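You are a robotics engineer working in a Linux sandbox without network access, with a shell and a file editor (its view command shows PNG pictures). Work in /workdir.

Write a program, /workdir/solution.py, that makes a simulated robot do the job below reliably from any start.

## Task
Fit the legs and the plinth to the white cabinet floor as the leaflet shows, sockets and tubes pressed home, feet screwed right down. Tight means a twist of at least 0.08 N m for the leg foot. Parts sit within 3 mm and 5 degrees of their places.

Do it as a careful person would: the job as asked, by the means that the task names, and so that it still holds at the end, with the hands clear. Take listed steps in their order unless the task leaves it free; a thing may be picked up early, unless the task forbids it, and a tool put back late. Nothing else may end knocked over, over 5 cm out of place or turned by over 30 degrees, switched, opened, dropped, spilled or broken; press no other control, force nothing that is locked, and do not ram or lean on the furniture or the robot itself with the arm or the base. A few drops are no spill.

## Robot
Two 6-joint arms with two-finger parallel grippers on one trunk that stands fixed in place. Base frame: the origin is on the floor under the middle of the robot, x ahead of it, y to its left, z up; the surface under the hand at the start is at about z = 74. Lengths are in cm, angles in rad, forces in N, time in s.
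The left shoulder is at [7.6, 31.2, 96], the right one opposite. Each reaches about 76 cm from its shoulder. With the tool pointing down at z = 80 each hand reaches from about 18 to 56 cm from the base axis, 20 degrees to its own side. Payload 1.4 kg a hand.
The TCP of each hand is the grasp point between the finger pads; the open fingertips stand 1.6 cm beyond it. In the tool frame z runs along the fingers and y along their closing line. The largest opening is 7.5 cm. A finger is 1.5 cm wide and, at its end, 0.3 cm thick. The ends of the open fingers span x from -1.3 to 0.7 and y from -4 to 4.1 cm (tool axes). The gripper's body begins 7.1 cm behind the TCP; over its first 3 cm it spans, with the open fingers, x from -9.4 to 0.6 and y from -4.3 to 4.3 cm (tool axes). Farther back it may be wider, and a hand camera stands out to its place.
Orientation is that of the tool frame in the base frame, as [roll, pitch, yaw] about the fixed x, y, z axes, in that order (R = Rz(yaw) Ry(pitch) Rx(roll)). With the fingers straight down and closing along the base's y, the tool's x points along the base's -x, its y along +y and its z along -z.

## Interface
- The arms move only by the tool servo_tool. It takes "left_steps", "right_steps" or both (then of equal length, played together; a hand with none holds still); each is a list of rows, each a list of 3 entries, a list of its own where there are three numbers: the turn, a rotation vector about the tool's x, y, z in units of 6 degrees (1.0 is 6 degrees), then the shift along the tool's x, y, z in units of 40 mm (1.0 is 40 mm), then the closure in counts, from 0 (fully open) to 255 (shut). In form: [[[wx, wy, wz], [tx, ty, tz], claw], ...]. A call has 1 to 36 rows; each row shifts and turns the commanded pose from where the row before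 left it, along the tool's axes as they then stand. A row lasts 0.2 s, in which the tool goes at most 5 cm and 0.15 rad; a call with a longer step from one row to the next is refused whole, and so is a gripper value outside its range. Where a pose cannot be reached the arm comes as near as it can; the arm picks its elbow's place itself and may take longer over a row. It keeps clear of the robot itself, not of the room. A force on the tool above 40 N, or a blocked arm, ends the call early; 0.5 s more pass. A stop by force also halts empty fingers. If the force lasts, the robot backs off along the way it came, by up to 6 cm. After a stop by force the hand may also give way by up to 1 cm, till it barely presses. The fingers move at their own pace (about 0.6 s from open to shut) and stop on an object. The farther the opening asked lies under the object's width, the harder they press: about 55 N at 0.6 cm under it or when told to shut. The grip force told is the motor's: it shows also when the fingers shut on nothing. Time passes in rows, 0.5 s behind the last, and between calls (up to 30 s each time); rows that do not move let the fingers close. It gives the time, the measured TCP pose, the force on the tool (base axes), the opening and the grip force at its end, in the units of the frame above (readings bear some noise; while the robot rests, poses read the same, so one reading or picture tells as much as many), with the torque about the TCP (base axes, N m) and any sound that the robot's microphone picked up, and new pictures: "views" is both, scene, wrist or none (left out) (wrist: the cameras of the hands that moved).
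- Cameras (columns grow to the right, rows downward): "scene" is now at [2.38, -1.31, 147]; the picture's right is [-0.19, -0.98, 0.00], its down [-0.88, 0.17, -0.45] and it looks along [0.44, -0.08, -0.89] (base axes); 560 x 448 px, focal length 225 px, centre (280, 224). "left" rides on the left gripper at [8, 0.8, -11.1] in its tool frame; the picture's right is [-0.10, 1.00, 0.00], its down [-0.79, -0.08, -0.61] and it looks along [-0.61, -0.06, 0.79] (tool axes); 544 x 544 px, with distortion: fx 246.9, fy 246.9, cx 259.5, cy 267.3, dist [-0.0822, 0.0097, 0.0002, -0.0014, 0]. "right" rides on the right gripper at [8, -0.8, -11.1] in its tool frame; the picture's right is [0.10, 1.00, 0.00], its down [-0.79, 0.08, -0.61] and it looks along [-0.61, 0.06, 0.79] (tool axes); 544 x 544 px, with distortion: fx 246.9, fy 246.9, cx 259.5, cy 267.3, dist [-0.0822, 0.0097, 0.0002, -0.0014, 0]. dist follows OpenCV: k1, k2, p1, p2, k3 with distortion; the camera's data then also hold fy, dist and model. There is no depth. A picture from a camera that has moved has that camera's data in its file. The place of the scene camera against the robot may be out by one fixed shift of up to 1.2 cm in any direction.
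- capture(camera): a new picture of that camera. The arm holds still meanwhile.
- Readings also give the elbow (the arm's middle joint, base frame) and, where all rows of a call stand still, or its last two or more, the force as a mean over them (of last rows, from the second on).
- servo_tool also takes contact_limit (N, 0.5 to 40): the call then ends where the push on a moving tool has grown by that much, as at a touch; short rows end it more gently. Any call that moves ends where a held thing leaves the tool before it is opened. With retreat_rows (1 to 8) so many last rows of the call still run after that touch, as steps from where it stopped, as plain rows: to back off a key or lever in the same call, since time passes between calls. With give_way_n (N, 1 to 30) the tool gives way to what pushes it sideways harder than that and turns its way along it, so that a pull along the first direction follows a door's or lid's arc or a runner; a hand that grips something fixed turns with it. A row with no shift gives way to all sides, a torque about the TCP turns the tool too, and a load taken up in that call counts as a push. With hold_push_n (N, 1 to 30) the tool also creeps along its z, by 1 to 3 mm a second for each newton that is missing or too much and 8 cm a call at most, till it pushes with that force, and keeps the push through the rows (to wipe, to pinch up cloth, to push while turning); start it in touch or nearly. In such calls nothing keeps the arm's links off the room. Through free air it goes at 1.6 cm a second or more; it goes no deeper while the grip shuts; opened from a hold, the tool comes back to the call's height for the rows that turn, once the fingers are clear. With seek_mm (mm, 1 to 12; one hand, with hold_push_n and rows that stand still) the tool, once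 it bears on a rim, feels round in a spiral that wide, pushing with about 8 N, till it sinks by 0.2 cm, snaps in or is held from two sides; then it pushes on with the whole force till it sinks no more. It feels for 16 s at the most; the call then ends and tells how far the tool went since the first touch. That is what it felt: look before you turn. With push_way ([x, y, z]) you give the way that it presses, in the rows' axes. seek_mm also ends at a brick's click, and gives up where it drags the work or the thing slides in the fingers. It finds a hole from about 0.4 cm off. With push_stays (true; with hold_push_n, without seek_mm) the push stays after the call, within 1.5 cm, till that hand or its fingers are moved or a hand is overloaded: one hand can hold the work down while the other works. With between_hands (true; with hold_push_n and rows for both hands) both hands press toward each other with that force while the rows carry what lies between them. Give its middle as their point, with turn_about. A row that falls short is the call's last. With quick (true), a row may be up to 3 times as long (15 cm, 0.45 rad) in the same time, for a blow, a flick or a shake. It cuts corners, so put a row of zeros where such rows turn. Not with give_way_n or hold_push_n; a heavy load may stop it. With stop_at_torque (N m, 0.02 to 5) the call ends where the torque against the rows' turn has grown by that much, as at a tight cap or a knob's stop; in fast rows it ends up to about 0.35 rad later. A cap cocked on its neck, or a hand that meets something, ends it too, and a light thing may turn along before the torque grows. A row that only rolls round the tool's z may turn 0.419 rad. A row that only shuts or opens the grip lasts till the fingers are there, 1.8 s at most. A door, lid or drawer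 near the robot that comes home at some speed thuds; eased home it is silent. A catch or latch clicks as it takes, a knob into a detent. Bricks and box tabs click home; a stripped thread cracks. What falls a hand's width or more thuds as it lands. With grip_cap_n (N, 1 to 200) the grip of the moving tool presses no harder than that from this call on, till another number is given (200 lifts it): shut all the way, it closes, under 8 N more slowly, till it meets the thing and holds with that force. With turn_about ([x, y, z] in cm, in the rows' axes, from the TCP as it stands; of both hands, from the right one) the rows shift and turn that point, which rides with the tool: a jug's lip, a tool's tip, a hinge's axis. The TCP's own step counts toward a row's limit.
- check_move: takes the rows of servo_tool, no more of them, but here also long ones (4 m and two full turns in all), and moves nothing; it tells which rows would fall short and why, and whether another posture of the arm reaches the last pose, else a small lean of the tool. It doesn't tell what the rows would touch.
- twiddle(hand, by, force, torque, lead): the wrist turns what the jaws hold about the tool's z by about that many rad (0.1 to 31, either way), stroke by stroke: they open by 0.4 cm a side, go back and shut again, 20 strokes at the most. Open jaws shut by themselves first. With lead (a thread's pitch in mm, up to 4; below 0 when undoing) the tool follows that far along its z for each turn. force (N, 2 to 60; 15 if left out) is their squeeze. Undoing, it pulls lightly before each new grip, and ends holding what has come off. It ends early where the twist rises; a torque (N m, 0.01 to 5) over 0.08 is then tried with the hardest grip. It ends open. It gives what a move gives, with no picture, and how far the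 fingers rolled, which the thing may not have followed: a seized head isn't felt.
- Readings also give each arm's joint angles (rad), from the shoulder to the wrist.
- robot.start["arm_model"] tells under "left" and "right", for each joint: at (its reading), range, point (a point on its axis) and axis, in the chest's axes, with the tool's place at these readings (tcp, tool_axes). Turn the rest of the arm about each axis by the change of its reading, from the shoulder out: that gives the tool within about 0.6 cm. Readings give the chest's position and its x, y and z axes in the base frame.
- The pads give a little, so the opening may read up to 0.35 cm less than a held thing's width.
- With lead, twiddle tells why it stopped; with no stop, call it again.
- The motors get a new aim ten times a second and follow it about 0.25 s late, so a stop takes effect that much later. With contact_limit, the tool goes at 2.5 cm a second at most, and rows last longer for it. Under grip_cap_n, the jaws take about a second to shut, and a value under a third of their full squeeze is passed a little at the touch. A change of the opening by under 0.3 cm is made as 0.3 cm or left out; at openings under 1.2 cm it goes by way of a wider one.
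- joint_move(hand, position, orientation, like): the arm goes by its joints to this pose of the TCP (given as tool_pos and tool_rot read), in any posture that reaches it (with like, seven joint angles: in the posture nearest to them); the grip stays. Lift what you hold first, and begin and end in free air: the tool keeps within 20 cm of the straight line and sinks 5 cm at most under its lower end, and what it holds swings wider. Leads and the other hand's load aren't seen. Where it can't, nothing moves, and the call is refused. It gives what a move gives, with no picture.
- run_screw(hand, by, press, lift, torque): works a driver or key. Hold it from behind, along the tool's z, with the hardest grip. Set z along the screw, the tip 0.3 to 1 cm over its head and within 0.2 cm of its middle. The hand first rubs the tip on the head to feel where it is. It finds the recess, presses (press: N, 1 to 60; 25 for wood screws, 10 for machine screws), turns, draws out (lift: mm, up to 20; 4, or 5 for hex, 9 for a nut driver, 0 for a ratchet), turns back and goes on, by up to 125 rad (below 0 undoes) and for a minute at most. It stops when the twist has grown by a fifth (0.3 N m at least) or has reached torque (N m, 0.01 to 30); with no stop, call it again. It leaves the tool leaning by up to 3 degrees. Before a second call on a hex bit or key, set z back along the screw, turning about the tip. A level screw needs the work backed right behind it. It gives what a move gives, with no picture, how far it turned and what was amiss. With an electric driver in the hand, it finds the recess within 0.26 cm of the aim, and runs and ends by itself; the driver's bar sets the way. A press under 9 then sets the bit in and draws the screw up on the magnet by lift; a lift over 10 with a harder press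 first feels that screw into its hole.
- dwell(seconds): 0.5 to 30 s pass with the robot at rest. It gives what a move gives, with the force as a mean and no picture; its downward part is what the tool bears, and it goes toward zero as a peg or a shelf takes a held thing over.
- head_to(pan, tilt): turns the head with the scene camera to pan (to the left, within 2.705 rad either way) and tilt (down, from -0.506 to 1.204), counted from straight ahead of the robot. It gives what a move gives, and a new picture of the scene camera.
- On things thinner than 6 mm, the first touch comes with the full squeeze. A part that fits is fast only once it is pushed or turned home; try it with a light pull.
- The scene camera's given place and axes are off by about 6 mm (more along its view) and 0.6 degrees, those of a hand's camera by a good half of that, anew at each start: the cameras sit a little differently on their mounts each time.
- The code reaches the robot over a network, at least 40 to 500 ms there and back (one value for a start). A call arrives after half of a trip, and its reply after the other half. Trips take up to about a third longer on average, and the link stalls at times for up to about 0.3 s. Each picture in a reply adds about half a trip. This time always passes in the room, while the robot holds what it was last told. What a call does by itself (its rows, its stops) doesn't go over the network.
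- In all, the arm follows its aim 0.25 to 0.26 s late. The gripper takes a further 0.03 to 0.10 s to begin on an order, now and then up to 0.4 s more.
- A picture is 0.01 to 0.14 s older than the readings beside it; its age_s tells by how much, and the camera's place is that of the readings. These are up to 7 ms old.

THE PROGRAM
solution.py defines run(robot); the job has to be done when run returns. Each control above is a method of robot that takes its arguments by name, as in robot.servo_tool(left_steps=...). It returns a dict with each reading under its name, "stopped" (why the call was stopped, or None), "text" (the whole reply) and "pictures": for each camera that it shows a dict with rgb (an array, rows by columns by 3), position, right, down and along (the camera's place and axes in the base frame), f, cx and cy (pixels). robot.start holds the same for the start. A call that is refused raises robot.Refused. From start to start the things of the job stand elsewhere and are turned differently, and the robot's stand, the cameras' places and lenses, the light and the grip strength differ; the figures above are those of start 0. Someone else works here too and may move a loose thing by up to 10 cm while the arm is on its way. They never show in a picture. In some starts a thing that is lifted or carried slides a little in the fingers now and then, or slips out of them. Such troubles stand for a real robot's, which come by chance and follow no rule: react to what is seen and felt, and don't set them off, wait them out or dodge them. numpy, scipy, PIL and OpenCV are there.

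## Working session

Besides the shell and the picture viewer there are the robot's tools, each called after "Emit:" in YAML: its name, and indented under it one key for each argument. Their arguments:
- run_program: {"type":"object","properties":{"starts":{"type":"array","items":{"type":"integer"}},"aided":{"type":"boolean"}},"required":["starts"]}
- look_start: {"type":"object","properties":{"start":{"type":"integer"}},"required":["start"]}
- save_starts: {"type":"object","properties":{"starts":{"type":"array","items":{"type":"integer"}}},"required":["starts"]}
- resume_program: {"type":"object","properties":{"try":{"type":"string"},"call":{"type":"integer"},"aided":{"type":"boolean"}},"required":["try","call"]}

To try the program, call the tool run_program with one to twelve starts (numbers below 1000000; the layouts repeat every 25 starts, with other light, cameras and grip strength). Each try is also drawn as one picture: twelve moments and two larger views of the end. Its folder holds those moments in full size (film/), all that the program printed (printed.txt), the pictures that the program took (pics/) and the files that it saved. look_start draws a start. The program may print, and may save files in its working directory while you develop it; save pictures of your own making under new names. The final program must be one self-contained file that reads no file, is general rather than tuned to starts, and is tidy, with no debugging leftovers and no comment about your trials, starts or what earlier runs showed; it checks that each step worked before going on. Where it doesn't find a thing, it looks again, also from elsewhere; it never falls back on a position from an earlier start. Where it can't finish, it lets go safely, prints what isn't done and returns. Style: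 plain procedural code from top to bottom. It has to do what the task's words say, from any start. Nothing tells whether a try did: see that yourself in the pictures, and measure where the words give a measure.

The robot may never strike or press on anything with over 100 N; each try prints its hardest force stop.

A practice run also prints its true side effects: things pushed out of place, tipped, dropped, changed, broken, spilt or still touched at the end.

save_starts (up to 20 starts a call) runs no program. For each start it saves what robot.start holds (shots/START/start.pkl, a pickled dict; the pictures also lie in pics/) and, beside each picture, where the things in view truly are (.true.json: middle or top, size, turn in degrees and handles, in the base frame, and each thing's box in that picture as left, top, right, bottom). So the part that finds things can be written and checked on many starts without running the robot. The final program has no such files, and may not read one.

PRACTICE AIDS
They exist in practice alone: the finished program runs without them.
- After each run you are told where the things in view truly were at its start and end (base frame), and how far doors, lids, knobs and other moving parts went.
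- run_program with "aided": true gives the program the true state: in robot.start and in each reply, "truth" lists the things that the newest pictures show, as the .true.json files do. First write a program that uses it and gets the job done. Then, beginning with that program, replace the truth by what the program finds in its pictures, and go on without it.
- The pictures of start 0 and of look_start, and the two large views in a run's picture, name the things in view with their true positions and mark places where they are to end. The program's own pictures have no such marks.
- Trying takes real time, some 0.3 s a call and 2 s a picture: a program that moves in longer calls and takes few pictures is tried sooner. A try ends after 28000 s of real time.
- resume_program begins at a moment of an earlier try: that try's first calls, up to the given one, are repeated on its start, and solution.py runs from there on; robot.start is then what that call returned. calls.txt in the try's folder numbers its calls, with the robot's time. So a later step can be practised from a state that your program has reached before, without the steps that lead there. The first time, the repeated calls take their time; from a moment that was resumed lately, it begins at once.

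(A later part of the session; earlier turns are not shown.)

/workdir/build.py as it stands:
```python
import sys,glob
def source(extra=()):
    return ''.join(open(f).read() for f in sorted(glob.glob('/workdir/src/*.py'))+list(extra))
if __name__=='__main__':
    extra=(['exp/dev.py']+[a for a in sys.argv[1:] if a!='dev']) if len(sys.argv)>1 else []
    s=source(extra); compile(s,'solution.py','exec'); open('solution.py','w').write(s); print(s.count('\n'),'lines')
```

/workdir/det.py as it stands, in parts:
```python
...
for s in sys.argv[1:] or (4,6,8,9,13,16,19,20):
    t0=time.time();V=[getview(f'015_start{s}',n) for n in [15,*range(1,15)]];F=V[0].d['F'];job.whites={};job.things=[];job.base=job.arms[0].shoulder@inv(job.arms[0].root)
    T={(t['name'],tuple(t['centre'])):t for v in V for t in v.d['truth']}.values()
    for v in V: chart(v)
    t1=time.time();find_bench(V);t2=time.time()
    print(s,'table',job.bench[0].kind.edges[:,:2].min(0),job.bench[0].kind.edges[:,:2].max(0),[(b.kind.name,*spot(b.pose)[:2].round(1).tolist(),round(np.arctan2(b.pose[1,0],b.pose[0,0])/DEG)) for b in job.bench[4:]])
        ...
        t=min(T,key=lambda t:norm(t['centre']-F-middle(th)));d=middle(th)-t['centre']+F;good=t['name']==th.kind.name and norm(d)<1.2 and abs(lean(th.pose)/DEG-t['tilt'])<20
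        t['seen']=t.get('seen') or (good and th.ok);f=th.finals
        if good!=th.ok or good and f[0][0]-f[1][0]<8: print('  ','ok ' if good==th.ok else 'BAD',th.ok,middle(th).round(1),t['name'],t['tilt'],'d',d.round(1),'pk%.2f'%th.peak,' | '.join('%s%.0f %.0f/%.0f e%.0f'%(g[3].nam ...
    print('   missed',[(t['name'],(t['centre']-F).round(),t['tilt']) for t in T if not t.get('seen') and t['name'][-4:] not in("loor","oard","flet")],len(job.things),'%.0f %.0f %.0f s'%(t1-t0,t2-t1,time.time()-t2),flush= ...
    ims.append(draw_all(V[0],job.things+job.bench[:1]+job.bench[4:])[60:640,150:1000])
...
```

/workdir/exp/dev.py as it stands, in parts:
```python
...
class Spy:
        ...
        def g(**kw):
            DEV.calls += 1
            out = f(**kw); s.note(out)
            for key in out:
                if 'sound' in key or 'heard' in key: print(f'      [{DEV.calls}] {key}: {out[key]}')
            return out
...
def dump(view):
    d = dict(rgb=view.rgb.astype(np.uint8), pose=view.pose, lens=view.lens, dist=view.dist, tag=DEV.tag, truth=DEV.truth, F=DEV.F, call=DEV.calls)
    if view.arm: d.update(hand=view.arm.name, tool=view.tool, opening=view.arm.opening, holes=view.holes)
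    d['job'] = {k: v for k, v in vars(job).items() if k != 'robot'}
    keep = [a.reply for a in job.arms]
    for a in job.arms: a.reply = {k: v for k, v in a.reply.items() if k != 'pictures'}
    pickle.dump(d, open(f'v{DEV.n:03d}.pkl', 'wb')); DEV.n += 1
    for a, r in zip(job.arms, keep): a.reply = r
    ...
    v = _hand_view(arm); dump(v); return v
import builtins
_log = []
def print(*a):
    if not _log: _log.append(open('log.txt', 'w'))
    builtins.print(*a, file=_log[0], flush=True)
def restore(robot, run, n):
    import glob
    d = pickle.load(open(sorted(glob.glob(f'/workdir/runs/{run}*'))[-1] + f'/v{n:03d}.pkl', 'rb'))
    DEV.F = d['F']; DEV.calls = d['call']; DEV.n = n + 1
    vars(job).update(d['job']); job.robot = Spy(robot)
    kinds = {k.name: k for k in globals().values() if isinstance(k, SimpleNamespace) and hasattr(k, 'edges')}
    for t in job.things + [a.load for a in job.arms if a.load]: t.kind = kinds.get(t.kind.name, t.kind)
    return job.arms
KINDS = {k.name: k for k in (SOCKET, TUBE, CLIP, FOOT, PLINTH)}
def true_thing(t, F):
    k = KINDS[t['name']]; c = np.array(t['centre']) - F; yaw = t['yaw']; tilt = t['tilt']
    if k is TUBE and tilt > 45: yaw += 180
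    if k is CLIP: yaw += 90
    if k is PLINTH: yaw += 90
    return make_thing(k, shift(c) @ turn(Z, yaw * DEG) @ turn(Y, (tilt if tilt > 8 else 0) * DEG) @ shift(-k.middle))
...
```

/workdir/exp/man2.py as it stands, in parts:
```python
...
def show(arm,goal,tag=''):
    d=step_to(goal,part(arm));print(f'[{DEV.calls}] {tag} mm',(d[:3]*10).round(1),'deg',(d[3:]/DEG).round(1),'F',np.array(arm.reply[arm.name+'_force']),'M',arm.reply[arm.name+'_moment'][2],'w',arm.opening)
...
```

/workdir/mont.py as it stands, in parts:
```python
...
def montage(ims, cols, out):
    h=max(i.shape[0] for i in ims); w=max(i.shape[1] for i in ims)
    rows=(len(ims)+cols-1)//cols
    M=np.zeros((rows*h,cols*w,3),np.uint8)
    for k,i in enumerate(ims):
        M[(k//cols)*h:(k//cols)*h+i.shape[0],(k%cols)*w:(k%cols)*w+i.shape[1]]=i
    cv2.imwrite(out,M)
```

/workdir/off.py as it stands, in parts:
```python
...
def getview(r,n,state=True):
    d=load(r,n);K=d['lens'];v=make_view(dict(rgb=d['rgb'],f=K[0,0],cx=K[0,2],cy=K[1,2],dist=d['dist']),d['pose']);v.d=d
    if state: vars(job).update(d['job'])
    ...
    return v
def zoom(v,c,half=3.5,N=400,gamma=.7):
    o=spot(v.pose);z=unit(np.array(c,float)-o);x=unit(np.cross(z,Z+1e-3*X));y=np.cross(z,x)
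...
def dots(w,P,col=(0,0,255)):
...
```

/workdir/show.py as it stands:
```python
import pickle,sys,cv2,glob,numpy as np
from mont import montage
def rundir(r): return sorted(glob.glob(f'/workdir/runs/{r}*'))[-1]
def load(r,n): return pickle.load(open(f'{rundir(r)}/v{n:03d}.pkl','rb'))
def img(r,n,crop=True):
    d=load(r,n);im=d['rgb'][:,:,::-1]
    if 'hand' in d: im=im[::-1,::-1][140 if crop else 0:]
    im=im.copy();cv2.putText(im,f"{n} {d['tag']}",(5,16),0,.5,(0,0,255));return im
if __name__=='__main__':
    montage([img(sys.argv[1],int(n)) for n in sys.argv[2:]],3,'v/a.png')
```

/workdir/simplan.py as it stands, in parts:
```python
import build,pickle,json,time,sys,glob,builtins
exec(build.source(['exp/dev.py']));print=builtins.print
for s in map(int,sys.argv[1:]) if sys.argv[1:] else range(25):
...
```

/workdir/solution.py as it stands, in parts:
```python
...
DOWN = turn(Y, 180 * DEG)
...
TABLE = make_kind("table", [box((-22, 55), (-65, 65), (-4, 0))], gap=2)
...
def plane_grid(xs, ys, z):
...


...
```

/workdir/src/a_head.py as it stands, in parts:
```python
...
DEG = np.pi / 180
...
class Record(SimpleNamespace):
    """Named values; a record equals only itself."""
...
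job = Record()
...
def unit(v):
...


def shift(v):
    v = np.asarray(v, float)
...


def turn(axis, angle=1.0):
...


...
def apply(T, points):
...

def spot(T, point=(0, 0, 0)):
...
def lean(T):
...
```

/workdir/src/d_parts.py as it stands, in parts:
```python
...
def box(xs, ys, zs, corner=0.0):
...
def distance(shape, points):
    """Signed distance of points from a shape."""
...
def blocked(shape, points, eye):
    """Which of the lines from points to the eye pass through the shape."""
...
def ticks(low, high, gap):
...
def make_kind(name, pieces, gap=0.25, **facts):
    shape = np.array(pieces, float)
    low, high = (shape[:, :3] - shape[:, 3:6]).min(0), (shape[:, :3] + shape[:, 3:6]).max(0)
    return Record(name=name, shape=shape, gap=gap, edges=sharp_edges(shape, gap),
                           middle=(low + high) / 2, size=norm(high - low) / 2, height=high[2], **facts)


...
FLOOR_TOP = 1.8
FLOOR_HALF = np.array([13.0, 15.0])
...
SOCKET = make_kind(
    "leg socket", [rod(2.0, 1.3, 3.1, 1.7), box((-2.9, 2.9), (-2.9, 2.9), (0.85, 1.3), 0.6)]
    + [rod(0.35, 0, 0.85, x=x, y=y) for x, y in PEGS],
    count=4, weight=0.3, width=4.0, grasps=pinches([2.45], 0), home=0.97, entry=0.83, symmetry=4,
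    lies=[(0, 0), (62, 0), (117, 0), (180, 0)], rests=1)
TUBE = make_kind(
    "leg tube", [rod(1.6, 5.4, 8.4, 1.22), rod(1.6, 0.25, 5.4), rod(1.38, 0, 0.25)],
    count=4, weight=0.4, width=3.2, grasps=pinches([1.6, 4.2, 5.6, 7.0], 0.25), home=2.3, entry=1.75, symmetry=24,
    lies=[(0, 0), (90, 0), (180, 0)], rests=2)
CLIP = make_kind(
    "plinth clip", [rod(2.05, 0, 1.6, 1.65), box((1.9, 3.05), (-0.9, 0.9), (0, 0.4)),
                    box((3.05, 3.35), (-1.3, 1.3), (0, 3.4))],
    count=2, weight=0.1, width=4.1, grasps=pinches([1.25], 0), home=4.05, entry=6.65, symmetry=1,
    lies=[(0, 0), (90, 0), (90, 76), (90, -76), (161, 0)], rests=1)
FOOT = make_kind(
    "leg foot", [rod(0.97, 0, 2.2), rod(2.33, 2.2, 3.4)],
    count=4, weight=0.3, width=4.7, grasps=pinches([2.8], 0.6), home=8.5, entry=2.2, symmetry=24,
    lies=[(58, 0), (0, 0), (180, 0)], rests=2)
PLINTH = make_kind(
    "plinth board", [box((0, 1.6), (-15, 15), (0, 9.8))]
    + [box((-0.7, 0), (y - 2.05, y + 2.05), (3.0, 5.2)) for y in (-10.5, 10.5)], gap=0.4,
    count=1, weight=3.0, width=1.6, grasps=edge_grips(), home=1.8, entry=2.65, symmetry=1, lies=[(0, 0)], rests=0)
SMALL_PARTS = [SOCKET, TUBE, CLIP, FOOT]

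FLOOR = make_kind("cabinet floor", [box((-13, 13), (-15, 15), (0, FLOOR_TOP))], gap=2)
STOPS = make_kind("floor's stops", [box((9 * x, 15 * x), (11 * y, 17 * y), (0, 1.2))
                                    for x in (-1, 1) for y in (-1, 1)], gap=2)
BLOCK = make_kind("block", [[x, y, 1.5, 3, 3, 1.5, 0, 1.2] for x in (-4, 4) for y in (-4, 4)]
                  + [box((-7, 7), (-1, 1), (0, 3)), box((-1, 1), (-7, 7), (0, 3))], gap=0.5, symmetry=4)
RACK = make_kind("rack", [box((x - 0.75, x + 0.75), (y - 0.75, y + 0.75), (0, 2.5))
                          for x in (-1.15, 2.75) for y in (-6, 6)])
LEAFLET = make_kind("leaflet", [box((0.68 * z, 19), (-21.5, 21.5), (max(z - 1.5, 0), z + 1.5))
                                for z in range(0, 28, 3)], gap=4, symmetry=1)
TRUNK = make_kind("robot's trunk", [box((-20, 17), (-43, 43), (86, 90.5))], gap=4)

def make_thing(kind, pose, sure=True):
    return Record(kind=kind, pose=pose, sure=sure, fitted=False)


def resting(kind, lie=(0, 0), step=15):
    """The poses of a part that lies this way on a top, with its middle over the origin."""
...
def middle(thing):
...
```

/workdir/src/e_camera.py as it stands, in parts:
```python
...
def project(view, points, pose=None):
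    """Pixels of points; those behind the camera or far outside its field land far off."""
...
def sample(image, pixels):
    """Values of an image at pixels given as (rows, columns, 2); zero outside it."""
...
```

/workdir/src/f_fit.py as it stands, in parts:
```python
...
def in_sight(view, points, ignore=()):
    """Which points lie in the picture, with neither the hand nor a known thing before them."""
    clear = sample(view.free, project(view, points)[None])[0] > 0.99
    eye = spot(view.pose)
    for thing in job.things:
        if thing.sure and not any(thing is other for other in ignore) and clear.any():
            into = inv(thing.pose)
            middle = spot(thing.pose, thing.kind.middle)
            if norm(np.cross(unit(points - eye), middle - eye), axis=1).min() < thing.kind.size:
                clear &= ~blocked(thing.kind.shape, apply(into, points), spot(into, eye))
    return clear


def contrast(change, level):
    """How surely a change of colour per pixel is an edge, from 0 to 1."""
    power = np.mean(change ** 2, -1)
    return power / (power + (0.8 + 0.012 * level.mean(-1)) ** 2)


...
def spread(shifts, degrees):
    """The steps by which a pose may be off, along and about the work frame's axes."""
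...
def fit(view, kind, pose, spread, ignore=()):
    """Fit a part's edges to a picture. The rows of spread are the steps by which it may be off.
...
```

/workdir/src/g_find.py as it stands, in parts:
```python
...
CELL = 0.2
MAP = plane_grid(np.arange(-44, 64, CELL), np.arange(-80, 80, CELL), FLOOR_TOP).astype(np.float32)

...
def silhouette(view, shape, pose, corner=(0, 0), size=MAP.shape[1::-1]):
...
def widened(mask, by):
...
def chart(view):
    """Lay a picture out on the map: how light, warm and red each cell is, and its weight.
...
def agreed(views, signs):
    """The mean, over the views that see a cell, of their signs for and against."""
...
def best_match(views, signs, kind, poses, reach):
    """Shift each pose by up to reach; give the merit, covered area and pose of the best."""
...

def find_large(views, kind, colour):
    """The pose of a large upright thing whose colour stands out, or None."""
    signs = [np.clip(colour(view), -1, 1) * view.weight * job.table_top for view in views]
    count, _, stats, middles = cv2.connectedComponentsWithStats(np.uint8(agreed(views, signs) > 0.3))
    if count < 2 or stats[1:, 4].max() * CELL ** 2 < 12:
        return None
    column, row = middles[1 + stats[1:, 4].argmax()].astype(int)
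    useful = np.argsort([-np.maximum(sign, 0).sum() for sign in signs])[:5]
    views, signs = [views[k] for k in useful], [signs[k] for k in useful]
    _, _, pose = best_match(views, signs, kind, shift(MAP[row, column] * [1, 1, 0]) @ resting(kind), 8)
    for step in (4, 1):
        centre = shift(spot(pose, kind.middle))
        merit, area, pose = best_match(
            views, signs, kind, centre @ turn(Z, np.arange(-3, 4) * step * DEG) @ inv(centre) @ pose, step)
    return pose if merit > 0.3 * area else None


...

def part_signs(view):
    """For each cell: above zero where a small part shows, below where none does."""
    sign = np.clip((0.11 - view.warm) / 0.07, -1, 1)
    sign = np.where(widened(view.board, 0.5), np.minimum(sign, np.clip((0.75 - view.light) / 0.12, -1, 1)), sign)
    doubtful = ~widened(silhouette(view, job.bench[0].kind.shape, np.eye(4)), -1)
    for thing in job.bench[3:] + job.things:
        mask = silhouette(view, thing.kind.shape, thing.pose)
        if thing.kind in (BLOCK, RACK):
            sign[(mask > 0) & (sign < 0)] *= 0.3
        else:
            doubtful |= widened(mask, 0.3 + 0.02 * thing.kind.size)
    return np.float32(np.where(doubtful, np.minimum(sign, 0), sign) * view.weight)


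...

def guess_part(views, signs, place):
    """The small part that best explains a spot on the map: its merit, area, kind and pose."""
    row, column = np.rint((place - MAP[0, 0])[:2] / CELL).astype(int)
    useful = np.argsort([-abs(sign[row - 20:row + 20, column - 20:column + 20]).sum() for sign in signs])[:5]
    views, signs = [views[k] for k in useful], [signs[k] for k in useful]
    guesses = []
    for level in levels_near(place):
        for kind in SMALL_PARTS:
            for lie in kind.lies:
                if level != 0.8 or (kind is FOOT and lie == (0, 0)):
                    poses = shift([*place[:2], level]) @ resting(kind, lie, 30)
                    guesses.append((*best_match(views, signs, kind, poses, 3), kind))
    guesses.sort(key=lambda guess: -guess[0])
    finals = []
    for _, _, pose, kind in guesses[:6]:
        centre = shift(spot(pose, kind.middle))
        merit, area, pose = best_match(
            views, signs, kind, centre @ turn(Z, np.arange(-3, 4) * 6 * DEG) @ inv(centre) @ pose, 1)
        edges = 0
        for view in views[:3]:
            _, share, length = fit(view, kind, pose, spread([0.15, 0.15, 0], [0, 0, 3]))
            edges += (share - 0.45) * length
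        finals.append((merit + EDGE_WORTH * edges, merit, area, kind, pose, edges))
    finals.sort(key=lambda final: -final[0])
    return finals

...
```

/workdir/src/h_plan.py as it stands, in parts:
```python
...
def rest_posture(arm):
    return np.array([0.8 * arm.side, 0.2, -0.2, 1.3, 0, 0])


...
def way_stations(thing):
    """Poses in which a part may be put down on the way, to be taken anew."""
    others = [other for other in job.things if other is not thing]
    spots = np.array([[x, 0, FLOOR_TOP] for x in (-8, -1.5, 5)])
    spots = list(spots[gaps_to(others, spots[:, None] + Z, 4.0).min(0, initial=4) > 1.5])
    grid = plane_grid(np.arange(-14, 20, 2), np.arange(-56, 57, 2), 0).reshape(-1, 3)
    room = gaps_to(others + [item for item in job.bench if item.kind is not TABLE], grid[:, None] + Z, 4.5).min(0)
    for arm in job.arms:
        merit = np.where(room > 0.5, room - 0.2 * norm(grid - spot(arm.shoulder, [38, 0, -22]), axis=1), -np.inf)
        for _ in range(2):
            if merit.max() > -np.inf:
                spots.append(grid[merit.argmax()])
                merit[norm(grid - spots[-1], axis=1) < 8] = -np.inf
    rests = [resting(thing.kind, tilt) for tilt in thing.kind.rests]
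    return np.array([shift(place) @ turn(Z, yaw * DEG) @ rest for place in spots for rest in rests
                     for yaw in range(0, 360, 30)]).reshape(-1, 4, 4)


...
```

```bash
cd /workdir && cat > t.py <<'E'
from off import *
import builtins
exec(open('exp/dev.py').read().split('import builtins')[1].split('def restore')[1].split('return job.arms')[1])
Xs=[];Ys=[];Ws=[];K=[]
for s in (4,6,8,9,13,16,19,20):
    V=[getview(f'015_start{s}',n) for n in [15,*range(1,15)]];F=V[0].d['F'];job.whites={};job.things=[]
    T={(t['name'],tuple(t['centre'])):t for v in V for t in v.d['truth']}.values()
    th=[true_thing(t,F) for t in T if t['name'] in KINDS]
    for v in V:
        chart(v);M=[silhouette(v,t.kind.shape,t.pose) for t in th];allm=sum(M)>0
        area=(MAP[...,0]>-19)&(MAP[...,0]<18)&(abs(MAP[...,1])<60)&~widened(v.board,1)&(v.weight>.15)
        wood=area&(v.warm>.18);ref=np.median(v.light[wood]) if wood.sum()>100 else .7
        loc=cv2.morphologyEx(v.light,cv2.MORPH_CLOSE,np.ones((45,45)))
        f=np.dstack([v.warm,np.log(v.light/ref),v.red,np.log(v.light/loc),v.warm-cv2.morphologyEx(v.warm*(v.weight>0),cv2.MORPH_CLOSE,np.ones((45,45)))])
        neg=area&~widened(allm,.6);Xs.append(f[neg][::20]);K+=['wood']*len(Xs[-1])
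        for t,m in zip(th,M):
            if t.kind is PLINTH or t.kind is FOOT and lean(t.pose)>.1: continue
            Xs.append(f[area&widened(m,-.21)][::2]);K+=[t.kind.name+str(int(lean(t.pose)/DEG+.5))]*len(Xs[-1])
Xs=np.vstack(Xs);K=np.array(K);pickle.dump((Xs,K),open('v/px.pkl','wb'))
ims=[]
for a,b in ((0,1),(0,3)):
  for k in sorted(set(K)):
    H=np.histogram2d(-Xs[K==k,b],Xs[K==k,a],bins=(130,130),range=((-.6,1.6),(-.25,.5)))[0];im=cv2.applyColorMap((np.log1p(H)/np.log1p(H.max())*255).astype(np.uint8),cv2.COLORMAP_INFERNO);im=cv2.resize(im,None,fx=2,fy=2,interpolation=0)
    for x in (0,.1,.2): im[:,int((x+.25)/.75*260)]=128
    for y in (0,.5,1): im[int((y+.6)/2.2*260)]=128
    cv2.putText(im,k,(5,14),0,.5,(255,255,255));ims.append(im)
montage(ims,len(set(K)),'v/a.png')
E
python3 t.py
```

```text
(no output)
```

View /workdir/v/a.png

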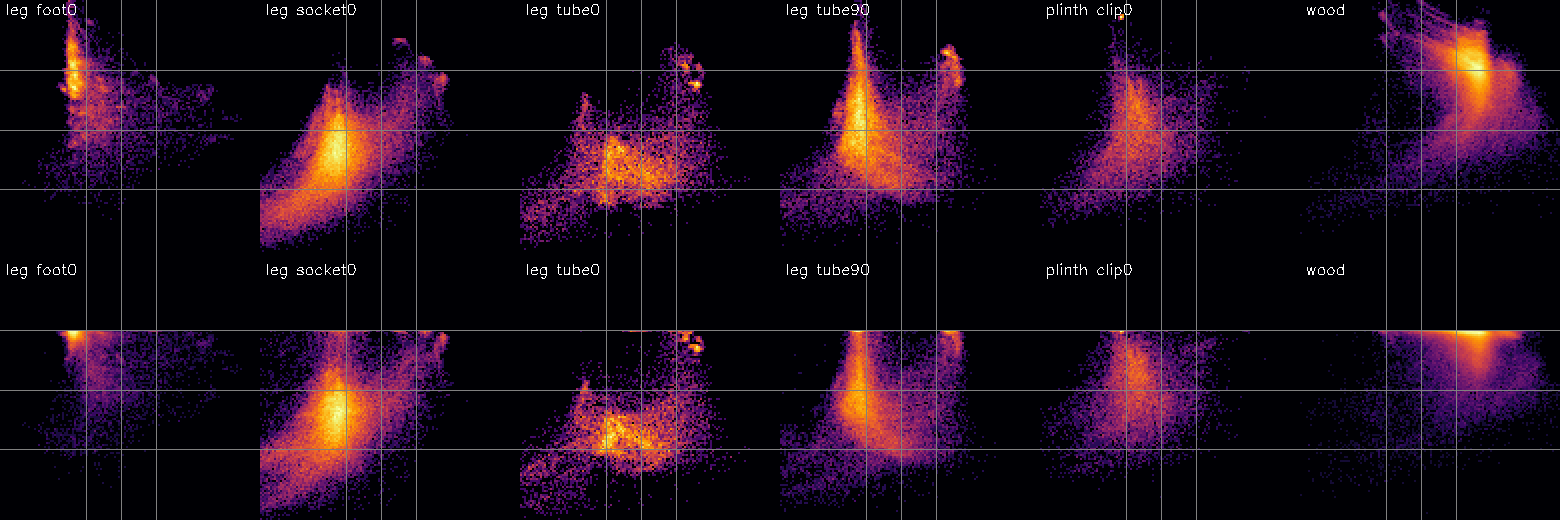

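```bash
cd /workdir && python3 - <<'E'
p='src/g_find.py';s=open(p).read()
s=s.replace('''    sign = np.clip((0.11 - view.warm) / 0.07, -1, 1)
    sign = np.where(widened(view.board, 0.5), np.minimum(sign, np.clip((0.75 - view.light) / 0.12, -1, 1)), sign)
    doubtful = ~widened(silhouette(view, job.bench[0].kind.shape, np.eye(4)), -1)
''','''    board = widened(view.board, 0.5)
    around = [cv2.morphologyEx(view.light * mask, cv2.MORPH_CLOSE, np.ones((45, 45))) for mask in (board, ~board)]
    dark = np.log(np.where(board, *around) / view.light)
    sign = np.clip((0.075 + 0.2 * dark - view.warm) / 0.07, -1, 1)
    sign[board] = np.minimum(sign, np.clip((dark - 0.2) / 0.12, -1, 1))[board]
    doubtful = silhouette(view, job.bench[0].kind.shape, np.eye(4)) == 0
''')
a=s.index("def find_large");b=s.index("def part_signs")
s=s[:a]+'''def spun(kind, pose, degrees):
    """A pose turned about the upright through the thing's middle."""
    centre = shift(spot(pose, kind.middle))
    return centre @ turn(Z, np.asarray(degrees) * DEG) @ inv(centre) @ pose


def find_large(views, kind, colour, yaws):
    """The pose of a large upright thing whose colour stands out, or None."""
    signs = [np.clip(colour(view), -1, 1) * view.weight * job.table_top for view in views]
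    count, _, stats, middles = cv2.connectedComponentsWithStats(np.uint8(widened(agreed(views, signs) > 0.3, -0.4)))
    if count < 2:
        return None
    column, row = middles[1 + stats[1:, 4].argmax()].astype(int)
    useful = np.argsort([-np.maximum(sign, 0).sum() for sign in signs])[:5]
    views, signs = [views[k] for k in useful], [signs[k] for k in useful]
    pose = shift((MAP[row, column] - kind.middle) * [1, 1, 0])
    for turns, reach in [(yaws, 12), (range(-12, 13, 4), 5), (range(-3, 4), 1)]:
        merit, area, pose = best_match(views, signs, kind, spun(kind, pose, turns), reach)
    return pose if merit > 0.3 * area else None


def find_table(view):
    """The table ends at the first long straight edge before and beside the cabinet floor."""
    eye = spot(view.pose)
    looks = cv2.GaussianBlur(np.dstack([np.log(view.light), 2 * view.warm]), (0, 0), 2)
    xs, ys = MAP[:, 0, 0], MAP[0, :, 1]
    across, along = looks[:, abs(ys) < 56], looks[abs(xs - 14) < 34].swapaxes(0, 1)
    ends = []
    for axis, side, line, strip in [(0, -1, xs, across), (1, -1, ys, along), (1, 1, ys, along)]:
        line = side * (eye[axis] + (line - eye[axis]) * eye[2] / (eye[2] - FLOOR_TOP))
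        change = np.percentile(norm(np.gradient(strip, axis=0), axis=2), 30 - 15 * axis, axis=1)
        change *= line > FLOOR_HALF[axis] + 3
        ends.append(side * line[change >= 0.5 * change.max()].min())
    return make_kind("table", [box((ends[0], xs[-1]), ends[1:], (-3, 0))], gap=4)


def find_bench(views):
    """Find the table and what stays on it; the first view is the scene camera's."""
    table = find_table(views[0])
    job.bench = [make_thing(kind, np.eye(4)) for kind in (table, FLOOR, STOPS)] + [make_thing(TRUNK, job.base)]
    job.table_top = distance(table.shape, MAP * [1, 1, 0]) <= 0
    behind = np.float32(MAP[..., 0] > FLOOR_HALF[0] + 2)
    for kind, colour, yaws in [
            (BLOCK, lambda view: (view.red - 0.33 * view.warm - 0.045) / 0.02, range(0, 90, 15)),
            (LEAFLET, lambda view: np.minimum(0.13 - view.warm, view.light - 0.5) / 0.07 * behind, (-15, 0, 15))]:
        pose = find_large(views, kind, colour, yaws)
        if pose is not None:
            job.bench.append(make_thing(kind, pose))


def find_plinth(views):
    """The green board is found by its colour, and its front by the dark slots."""
    pose = find_large(views, PLINTH, lambda view: (-0.04 - view.red) / 0.04, range(0, 180, 15))
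    if pose is None:
        return None
    slots = np.array([[-0.7, y + dy, z] for y in (-10.5, 10.5) for dy in (-1, 0, 1) for z in (3.7, 4.5)])
    poses, darkness = [pose, pose @ shift(1.6 * X) @ turn(Z, np.pi)], [0, 0]
    for view in views:
        side = int(spot(inv(pose), spot(view.pose))[0] > 0.8)
        facing = -unit(spot(inv(poses[side]), spot(view.pose)))[0]
        darkness[side] += facing * darker(view, apply(poses[side], slots), apply(poses[side], slots + [0.7, 0, 3.5]))
    return poses[np.argmax(darkness)]


'''+s[b:]
a=s.index("def guess_part")
s=s[:a]+'''def mouth_signs(view, pose):
    """Above zero if a tube's dark mouth shows at the end where this pose has it."""
    angles = ticks(0, 2 * np.pi, 0.5)
    ring = np.c_[np.cos(angles), np.sin(angles), 0 * angles]
    eye = spot(inv(pose), spot(view.pose))
    end = TUBE.height * Z * (eye[2] > TUBE.middle[2])
    facing = unit(eye - end)[2] * (not 0 < eye[2] < TUBE.height)
    shade = darker(view, apply(pose, end + 0.5 * ring), apply(pose, end + 1.3 * ring))
    return facing * abs(facing) * np.clip(shade - 0.14, -0.2, 0.2) * (shade != 0) * 30 / norm(eye)


def guess_part(views, signs, place):
    """The small parts that may explain a spot on the map, the likeliest first."""
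    row, column = np.rint((place - MAP[0, 0])[:2] / CELL).astype(int)
    worth = [abs(sign[row - 20:row + 20, column - 20:column + 20]).sum() / norm(spot(view.pose) - place)
             for view, sign in zip(views, signs)]
    useful = np.argsort(worth)[::-1][:5]
    views, signs = [views[k] for k in useful], [signs[k] for k in useful]
    rough = [(*best_match(views, signs, kind, shift([*place[:2], level]) @ resting(kind, lie, 30), 3), kind)
             for level in levels_near(place) for kind in SMALL_PARTS for lie in kind.lies
             if level != 0.8 or (kind is FOOT and lie == (0, 0))]
    guesses = []
    for _, _, pose, kind in sorted(rough, key=lambda entry: -entry[0])[:8]:
        merit, area, pose = best_match(views, signs, kind, spun(kind, pose, range(-18, 19, 6)), 1)
        fits = [fit(view, kind, pose, spread([0.15, 0.15, 0], [0, 0, 4])) for view in views[:3]]
        edges = sum((share - 0.45) * length for _, share, length in fits)
        guesses.append(Record(kind=kind, pose=max(fits, key=lambda entry: entry[1] * entry[2])[0],
                              merit=merit + EDGE_WORTH * edges, area=area, edges=edges))
    return sorted(guesses, key=lambda guess: -guess.merit)

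EDGE_WORTH = 1.5

def find_parts(views):
    """Find the loose small parts that these views show."""
    signs = [part_signs(view) for view in views]
    untried = np.float32(widened(job.table_top, 1) & (MAP[..., 0] < 45))
    found = []
    for _ in range(30):
        likely = cv2.GaussianBlur(np.maximum(agreed(views, signs), 0), (0, 0), 1.2 / CELL) * untried
        _, peak, _, (column, row) = cv2.minMaxLoc(likely)
        if peak < 0.17:
            break
        cv2.circle(untried, (column, row), int(3 / CELL), 0, -1)
        guesses = guess_part(views, signs, MAP[row, column])
        best = guesses[0]
        thing = make_thing(best.kind, best.pose)
        thing.finals, thing.peak, thing.ok = guesses, peak, best.merit > 4 + 0.3 * best.area
        found.append(thing)
        if thing.ok:
            if best.kind is TUBE:
                thing.mouth = sum(mouth_signs(view, thing.pose) for view in views)
            job.things.append(thing)
            for view, sign in zip(views, signs):
                sign[widened(silhouette(view, best.kind.shape, best.pose), 0.2) & (sign > 0)] = 0
    return found


'''
open(p,'w').write(s)
p='src/f_fit.py';s=open(p).read()
s=s.replace('''def contrast(change''','''def darker(view, points, others):
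    """How much darker (as a logarithm) points look than others; zero where they are hidden."""
    clear = in_sight(view, points) & in_sight(view, others)
    if clear.sum() < 3:
        return 0.0
    light = np.median(sample(view.smooth, project(view, np.array([points[clear], others[clear]]))).mean(2), 1)
    return np.log((light[1] + 1) / (light[0] + 1))


def contrast(change''')
open(p,'w').write(s)
p='det.py';s=open(p).read()
s=s.replace("f[0][0]-f[1][0]<8","f[0].merit-f[1].merit<8 and th.kind is not TUBE").replace("(g[3].name.split()[1],lean(g[4])/DEG,g[1],g[2],g[5])","(g.kind.name.split()[1],lean(g.pose)/DEG,g.merit,g.area,g.edges)")
s=s.replace("find_bench(V);","find_bench(V);P=find_plinth(V);job.things.append(make_thing(PLINTH,P));job.bench.append(make_thing(RACK,P));mo=[];")
s=s.replace("        t['seen']=","""        if th.kind is TUBE and th.ok:
            good=t['name']==th.kind.name and norm(d)<1.2;ax=-np.array([np.cos(t['yaw']*DEG),np.sin(t['yaw']*DEG),0]) if t['tilt']>45 else Z;mo.append(th.mouth*np.sign(ax@th.pose[:3,2]))
        t['seen']=""").replace("len(job.things),","len(job.things),np.array(mo),")
open(p,'w').write(s)
E
python3 det.py 2>&1 | cut -c1-190
```

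```text
4 table [-21.46 -65.81] [63.8  65.01] [('block', 62.4, 28.8, -6), ('leaflet', 28.0, -4.8, 6), ('rack', -0.4, -41.0, -90)]
   BAD True [10.1 37.2  4.2] leg tube 0 d [0.7 1.  0. ] pk0.53 tube180 98/76 e34 | tube0 89/76 e29 | tube90 30/70 e-1
   missed [('leg tube', array([ 9., 36.,  4.]), 0)] 15 [0.11 0.25 0.17 0.17] 1 1 14 s
6 table [-21.47 -64.89] [63.8  64.49] [('block', 61.4, 27.6, -7), ('leaflet', 22.1, -12.0, 11), ('rack', -0.2, -41.2, -90)]
   missed [] 15 [-0.03  0.01 -0.02  0.1 ] 1 1 15 s
8 table [-21.65 -65.27] [63.8  65.13] [('block', 62.2, 21.8, -2), ('leaflet', 26.5, -10.8, 5), ('rack', -0.2, -41.5, -91)]
   ok  True [ 15.3 -48.2   1.7] leg foot 0 d [-0.1 -0.   0. ] pk0.41 foot0 7/6 e1 | tube90 5/7 e-0 | foot58 1/8 e-3
   missed [] 15 [ 0.01  0.23  0.05 -0.08] 1 1 14 s
9 table [-20.4  -65.73] [63.8  64.68] [('block', 61.2, 46.4, -1), ('leaflet', 22.0, 8.2, 7), ('rack', -0.6, -41.3, -91)]
   BAD True [-11.8 -33.7   1.7] leg foot 0 d [ 0.1 -1.3 -0.8] pk0.62 foot0 46/41 e17 | foot58 18/40 e-1 | foot180 -2/40 e-11
   missed [('leg foot', array([-12., -32.,   2.]), 0)] 15 [-0.04 -0.    0.4   0.31] 1 1 15 s
13 table [-20.37 -64.1 ] [63.8  63.66] [('block', 60.2, 36.4, 0), ('leaflet', 20.6, 1.0, 7), ('rack', -0.6, -41.2, -90)]
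   BAD True [  1.8 -32.    1.7] leg foot 58 d [-0.   0.2  0. ] pk0.78 foot0 32/65 e-11 | foot180 31/63 e-14 | foot58 31/63 e-13
   missed [('leg tube', array([10., 29.,  4.]), 0), ('leg foot', array([  2., -32.,   2.]), 58)] 14 [-0.04  0.2  -0.05] 1 1 14 s
16 table [-21.48 -64.66] [63.8  64.68] [('block', 60.6, 44.4, -3), ('leaflet', 24.3, 8.5, 3), ('rack', -0.2, -41.5, -91)]
   missed [] 15 [ 0.21  0.01 -0.02 -0.06] 1 1 18 s
19 table [-21.48 -64.82] [63.8 64.3] [('block', 59.8, 38.0, -3), ('leaflet', 26.7, 4.9, -2), ('rack', -0.2, -41.5, -91)]
   missed [] 15 [ 0.03 -0.04  0.37  0.22] 1 1 14 s
20 table [-21.36 -63.71] [63.8  65.04] [('block', 61.6, 38.4, -6), ('leaflet', 28.1, 2.7, 4), ('rack', 0.4, -41.3, -91)]
   ok  True [-12.8 -19.5   1.7] leg foot 51 d [ 0.8  0.1 -0.1] pk0.85 foot58 57/58 e1 | foot0 55/57 e0 | socket180 51/96 e-1
   BAD True [-19.2 -30.6   1.9] plinth clip 0 d [ 0.1 -0.3  0.2] pk0.73 clip90 28/31 e-0 | foot0 25/39 e-1 | clip90 24/37 e-3
   missed [('plinth clip', array([-19., -30.,   2.]), 0)] 15 [ 0.44 -0.02 -0.06 -0.01] 1 1 16 s
```

```bash
cd /workdir && sed -i 's/MAP = plane_grid(np.arange(-44, 64, CELL)/MAP = plane_grid(np.arange(-40, 48, CELL)/; s/ \& (MAP\[..., 0\] < 45))/)/' src/g_find.py && cat > t.py <<'E'
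from off import *
exec(open('exp/dev.py').read().split('return job.arms')[1])
ims=[]
for s in (6,20,16):
    V=[getview(f'015_start{s}',n) for n in range(8,15)];F=V[0].d['F'];job.things=[]
    T={(t['name'],tuple(t['centre'])):t for v in V for t in v.d['truth']}.values()
    for t in [true_thing(t,F) for t in T if t['name']=='leg tube']:
        for end in (0,8.4):
            e=spot(t.pose,[0,0,end]);n=t.pose[:3,2]*np.sign(end-1);f=lambda v:in_sight(v,e[None])[0]*unit(spot(v.pose)-e)@n
            v=max(V,key=f);w=zoom(v,middle(t),6,200,.7);cv2.putText(w.im,'%s %.2f %.2f'%('open' if end else 'shut',f(v),mouth_signs(v,t.pose)),(3,12),0,.45,(0,0,255));dots(w,[e]);ims.append(w.im)
montage(ims,8,'v/a.png')
E
python3 t.py
```

```text
/workdir/off.py:15: RuntimeWarning: invalid value encountered in divide
  w.im=np.ascontiguousarray((np.clip((im-lo*.9)/(hi-lo*.9),0,1)**gamma*255).astype(np.uint8)[:,:,::-1]);return w
/workdir/off.py:15: RuntimeWarning: invalid value encountered in cast
  w.im=np.ascontiguousarray((np.clip((im-lo*.9)/(hi-lo*.9),0,1)**gamma*255).astype(np.uint8)[:,:,::-1]);return w
```

View /workdir/v/a.png

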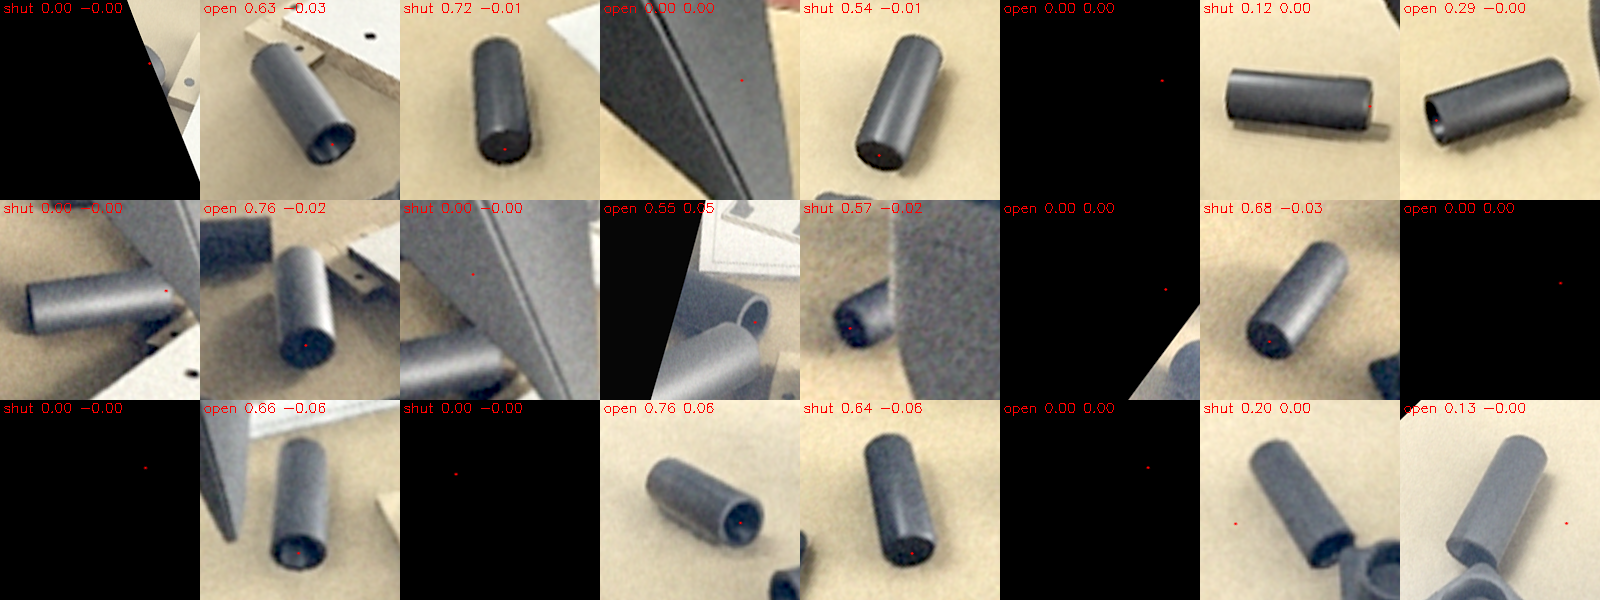

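```bash
cd /workdir && cat > build.py <<'E'
import sys,glob,re
def source(extra=(),debug=False):
    s=''.join(open(f).read() for f in sorted(glob.glob('/workdir/src/*.py')))
    if not debug: s=re.sub(r'(?m)^.*#D\n','',s)
    return s+''.join(open(f).read() for f in extra)
if __name__=='__main__':
    extra=(['exp/dev.py']+[a for a in sys.argv[1:] if a!='dev']) if len(sys.argv)>1 else []
    s=source(extra,bool(extra)); compile(s,'solution.py','exec'); open('solution.py','w').write(s); print(s.count('\n'),'lines')
E
python3 - <<'E'
p='src/g_find.py';s=open(p).read()
a=s.index("def mouth_signs");b=s.index("def guess_part")
s=s[:a]+'''def mouth_sign(view, pose):
    """Above zero if a tube's mouth is at the end where this pose has it: the closed end is evenly lit."""
    eye = spot(inv(pose), spot(view.pose))
    end = TUBE.height * Z * (eye[2] > TUBE.middle[2])
    facing = unit(eye - end)[2] * (not 0 < eye[2] < TUBE.height)
    grid = plane_grid(*[np.linspace(-1, 1, 21)] * 2, 0)
    face = apply(pose, end + grid)
    inner = norm(grid, axis=2) < 1
    if abs(facing) < 0.25 or not in_sight(view, face[inner] + 0.5 * np.sign(facing) * pose[:3, 2]).all():
        return 0.0
    light = sample(cv2.GaussianBlur(view.rgb.mean(2), (0, 0), 1.0), project(view, face))[inner]
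    low, high = np.percentile(light, [12, 88])
    view.uneven = (np.log(high / low), facing, norm(eye - end))  #D
    return facing * np.clip((np.log(high / low) - 0.1) / 0.05, -1, 1) * min((22 / norm(eye - end)) ** 2, 2)


def judge_mouth(thing, views):
    """Weigh which end of a tube is open; turn its pose end for end, and tell so, if need be."""
    for view in views:
        pose, share, _ = fit(view, TUBE, thing.pose, spread([0.15, 0.15, 0], [0, 0, 2]), [thing])
        thing.mouth += mouth_sign(view, pose) * (share > 0.45)
        if share > 0.45 and hasattr(view, 'uneven'): mouth_note(view, pose)  #D
    wrong = thing.mouth < 0
    if wrong:
        thing.pose, thing.mouth = thing.pose @ END_FOR_END, -thing.mouth
    return wrong


'''+s[b:]
a=s.index("EDGE_WORTH = 1.5")
s=s[:a].replace("EDGE_WORTH","1.5")+'''
def find_parts(views, region):
    """Add the small parts that these views show in a region of the map; give the doubtful places."""
    signs = [part_signs(view) for view in views]
    untried = np.float32(widened(job.table_top, 1) & region)
    doubtful = []
    for _ in range(30):
        likely = cv2.GaussianBlur(np.maximum(agreed(views, signs), 0), (0, 0), 1.2 / CELL) * untried
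        _, peak, _, (column, row) = cv2.minMaxLoc(likely)
        if peak < 0.2:
            break
        cv2.circle(untried, (column, row), int(3 / CELL), 0, -1)
        best, *others = guess_part(views, signs, MAP[row, column])
        rival = next((other.merit for other in others if not best.kind is other.kind is TUBE), 0)
        found = best.merit > 4 + 0.3 * best.area and best.edges > -0.25 * best.area
        guess_note(found, peak, best, others)  #D
        if found:
            job.things.append(make_thing(best.kind, best.pose))
            for view, sign in zip(views, signs):
                sign[widened(silhouette(view, best.kind.shape, best.pose), 0.2) & (sign > 0)] = 0
        if (found or peak > 0.35) and (best.merit < rival + 12 or best.edges < 5):
            doubtful.append(spot(best.pose, best.kind.middle))
    return doubtful


'''
s=s.replace("def part_signs(view):","def part_signs(view, ignore=()):").replace('''        else:
            doubtful |= widened''','''        elif thing not in ignore:
            doubtful |= widened''')
open(p,'w').write(s)

p='src/d_parts.py';s=open(p).read()
s=s.replace('''def make_thing(kind, pose, sure=True):
    return Record(kind=kind, pose=pose, sure=sure, fitted=False)''','''def make_thing(kind, pose):
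    """seat: the leg it is fitted to; mouth: how sure it is which end of a tube is open."""
    return Record(kind=kind, pose=pose, seat=None, mouth=0.0)''')
s=s.replace("SMALL_PARTS = [SOCKET, TUBE, CLIP, FOOT]\n","SMALL_PARTS = [SOCKET, TUBE, CLIP, FOOT]\nEND_FOR_END = shift(TUBE.height * Z) @ DOWN\n")
s=s.replace("middle=(low + high) / 2, size","low=low, high=high, middle=(low + high) / 2, size")
open(p,'w').write(s)

p='src/f_fit.py';s=open(p).read()
a=s.index("    for thing in job.things:");b=s.index("def darker")
s=s[:a]+'''    for thing in job.things + job.bench:
        if thing not in ignore and clear.any():
            into = inv(thing.pose)
            if norm(np.cross(unit(points - eye), middle(thing) - eye), axis=1).min() < thing.kind.size:
                clear &= ~blocked(thing.kind.shape, apply(into, points + 0.15 * unit(eye - points)), spot(into, eye))
    return clear


'''+s[b:]
open(p,'w').write(s)

p='src/h_plan.py';s=open(p).read()
s=s.replace('''    rests = [resting(thing.kind, tilt) for tilt in thing.kind.rests]
    return np.array([shift(place) @ turn(Z, yaw * DEG) @ rest for place in spots for rest in rests
                     for yaw in range(0, 360, 30)]).reshape(-1, 4, 4)''','''    rests = [pose for lie in thing.kind.lies[:thing.kind.rests] for pose in resting(thing.kind, lie, 30)]
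    return np.array([shift(place) @ rest for place in spots for rest in rests]).reshape(-1, 4, 4)''')
s=s.replace("[item for item in job.bench if item.kind is not TABLE]","job.bench[1:]").replace("0.8 * arm.side, 0.2","1.15 * arm.side, 0.2")
open(p,'w').write(s)
E
grep -n "resting(" src/*.py
```

```text
src/d_parts.py:169:def resting(kind, lie=(0, 0), step=15):
src/g_find.py:209:    rough = [(*best_match(views, signs, kind, shift([*place[:2], level]) @ resting(kind, lie, 30), 3), kind)
src/h_plan.py:128:    rests = [pose for lie in thing.kind.lies[:thing.kind.rests] for pose in resting(thing.kind, lie, 30)]
```

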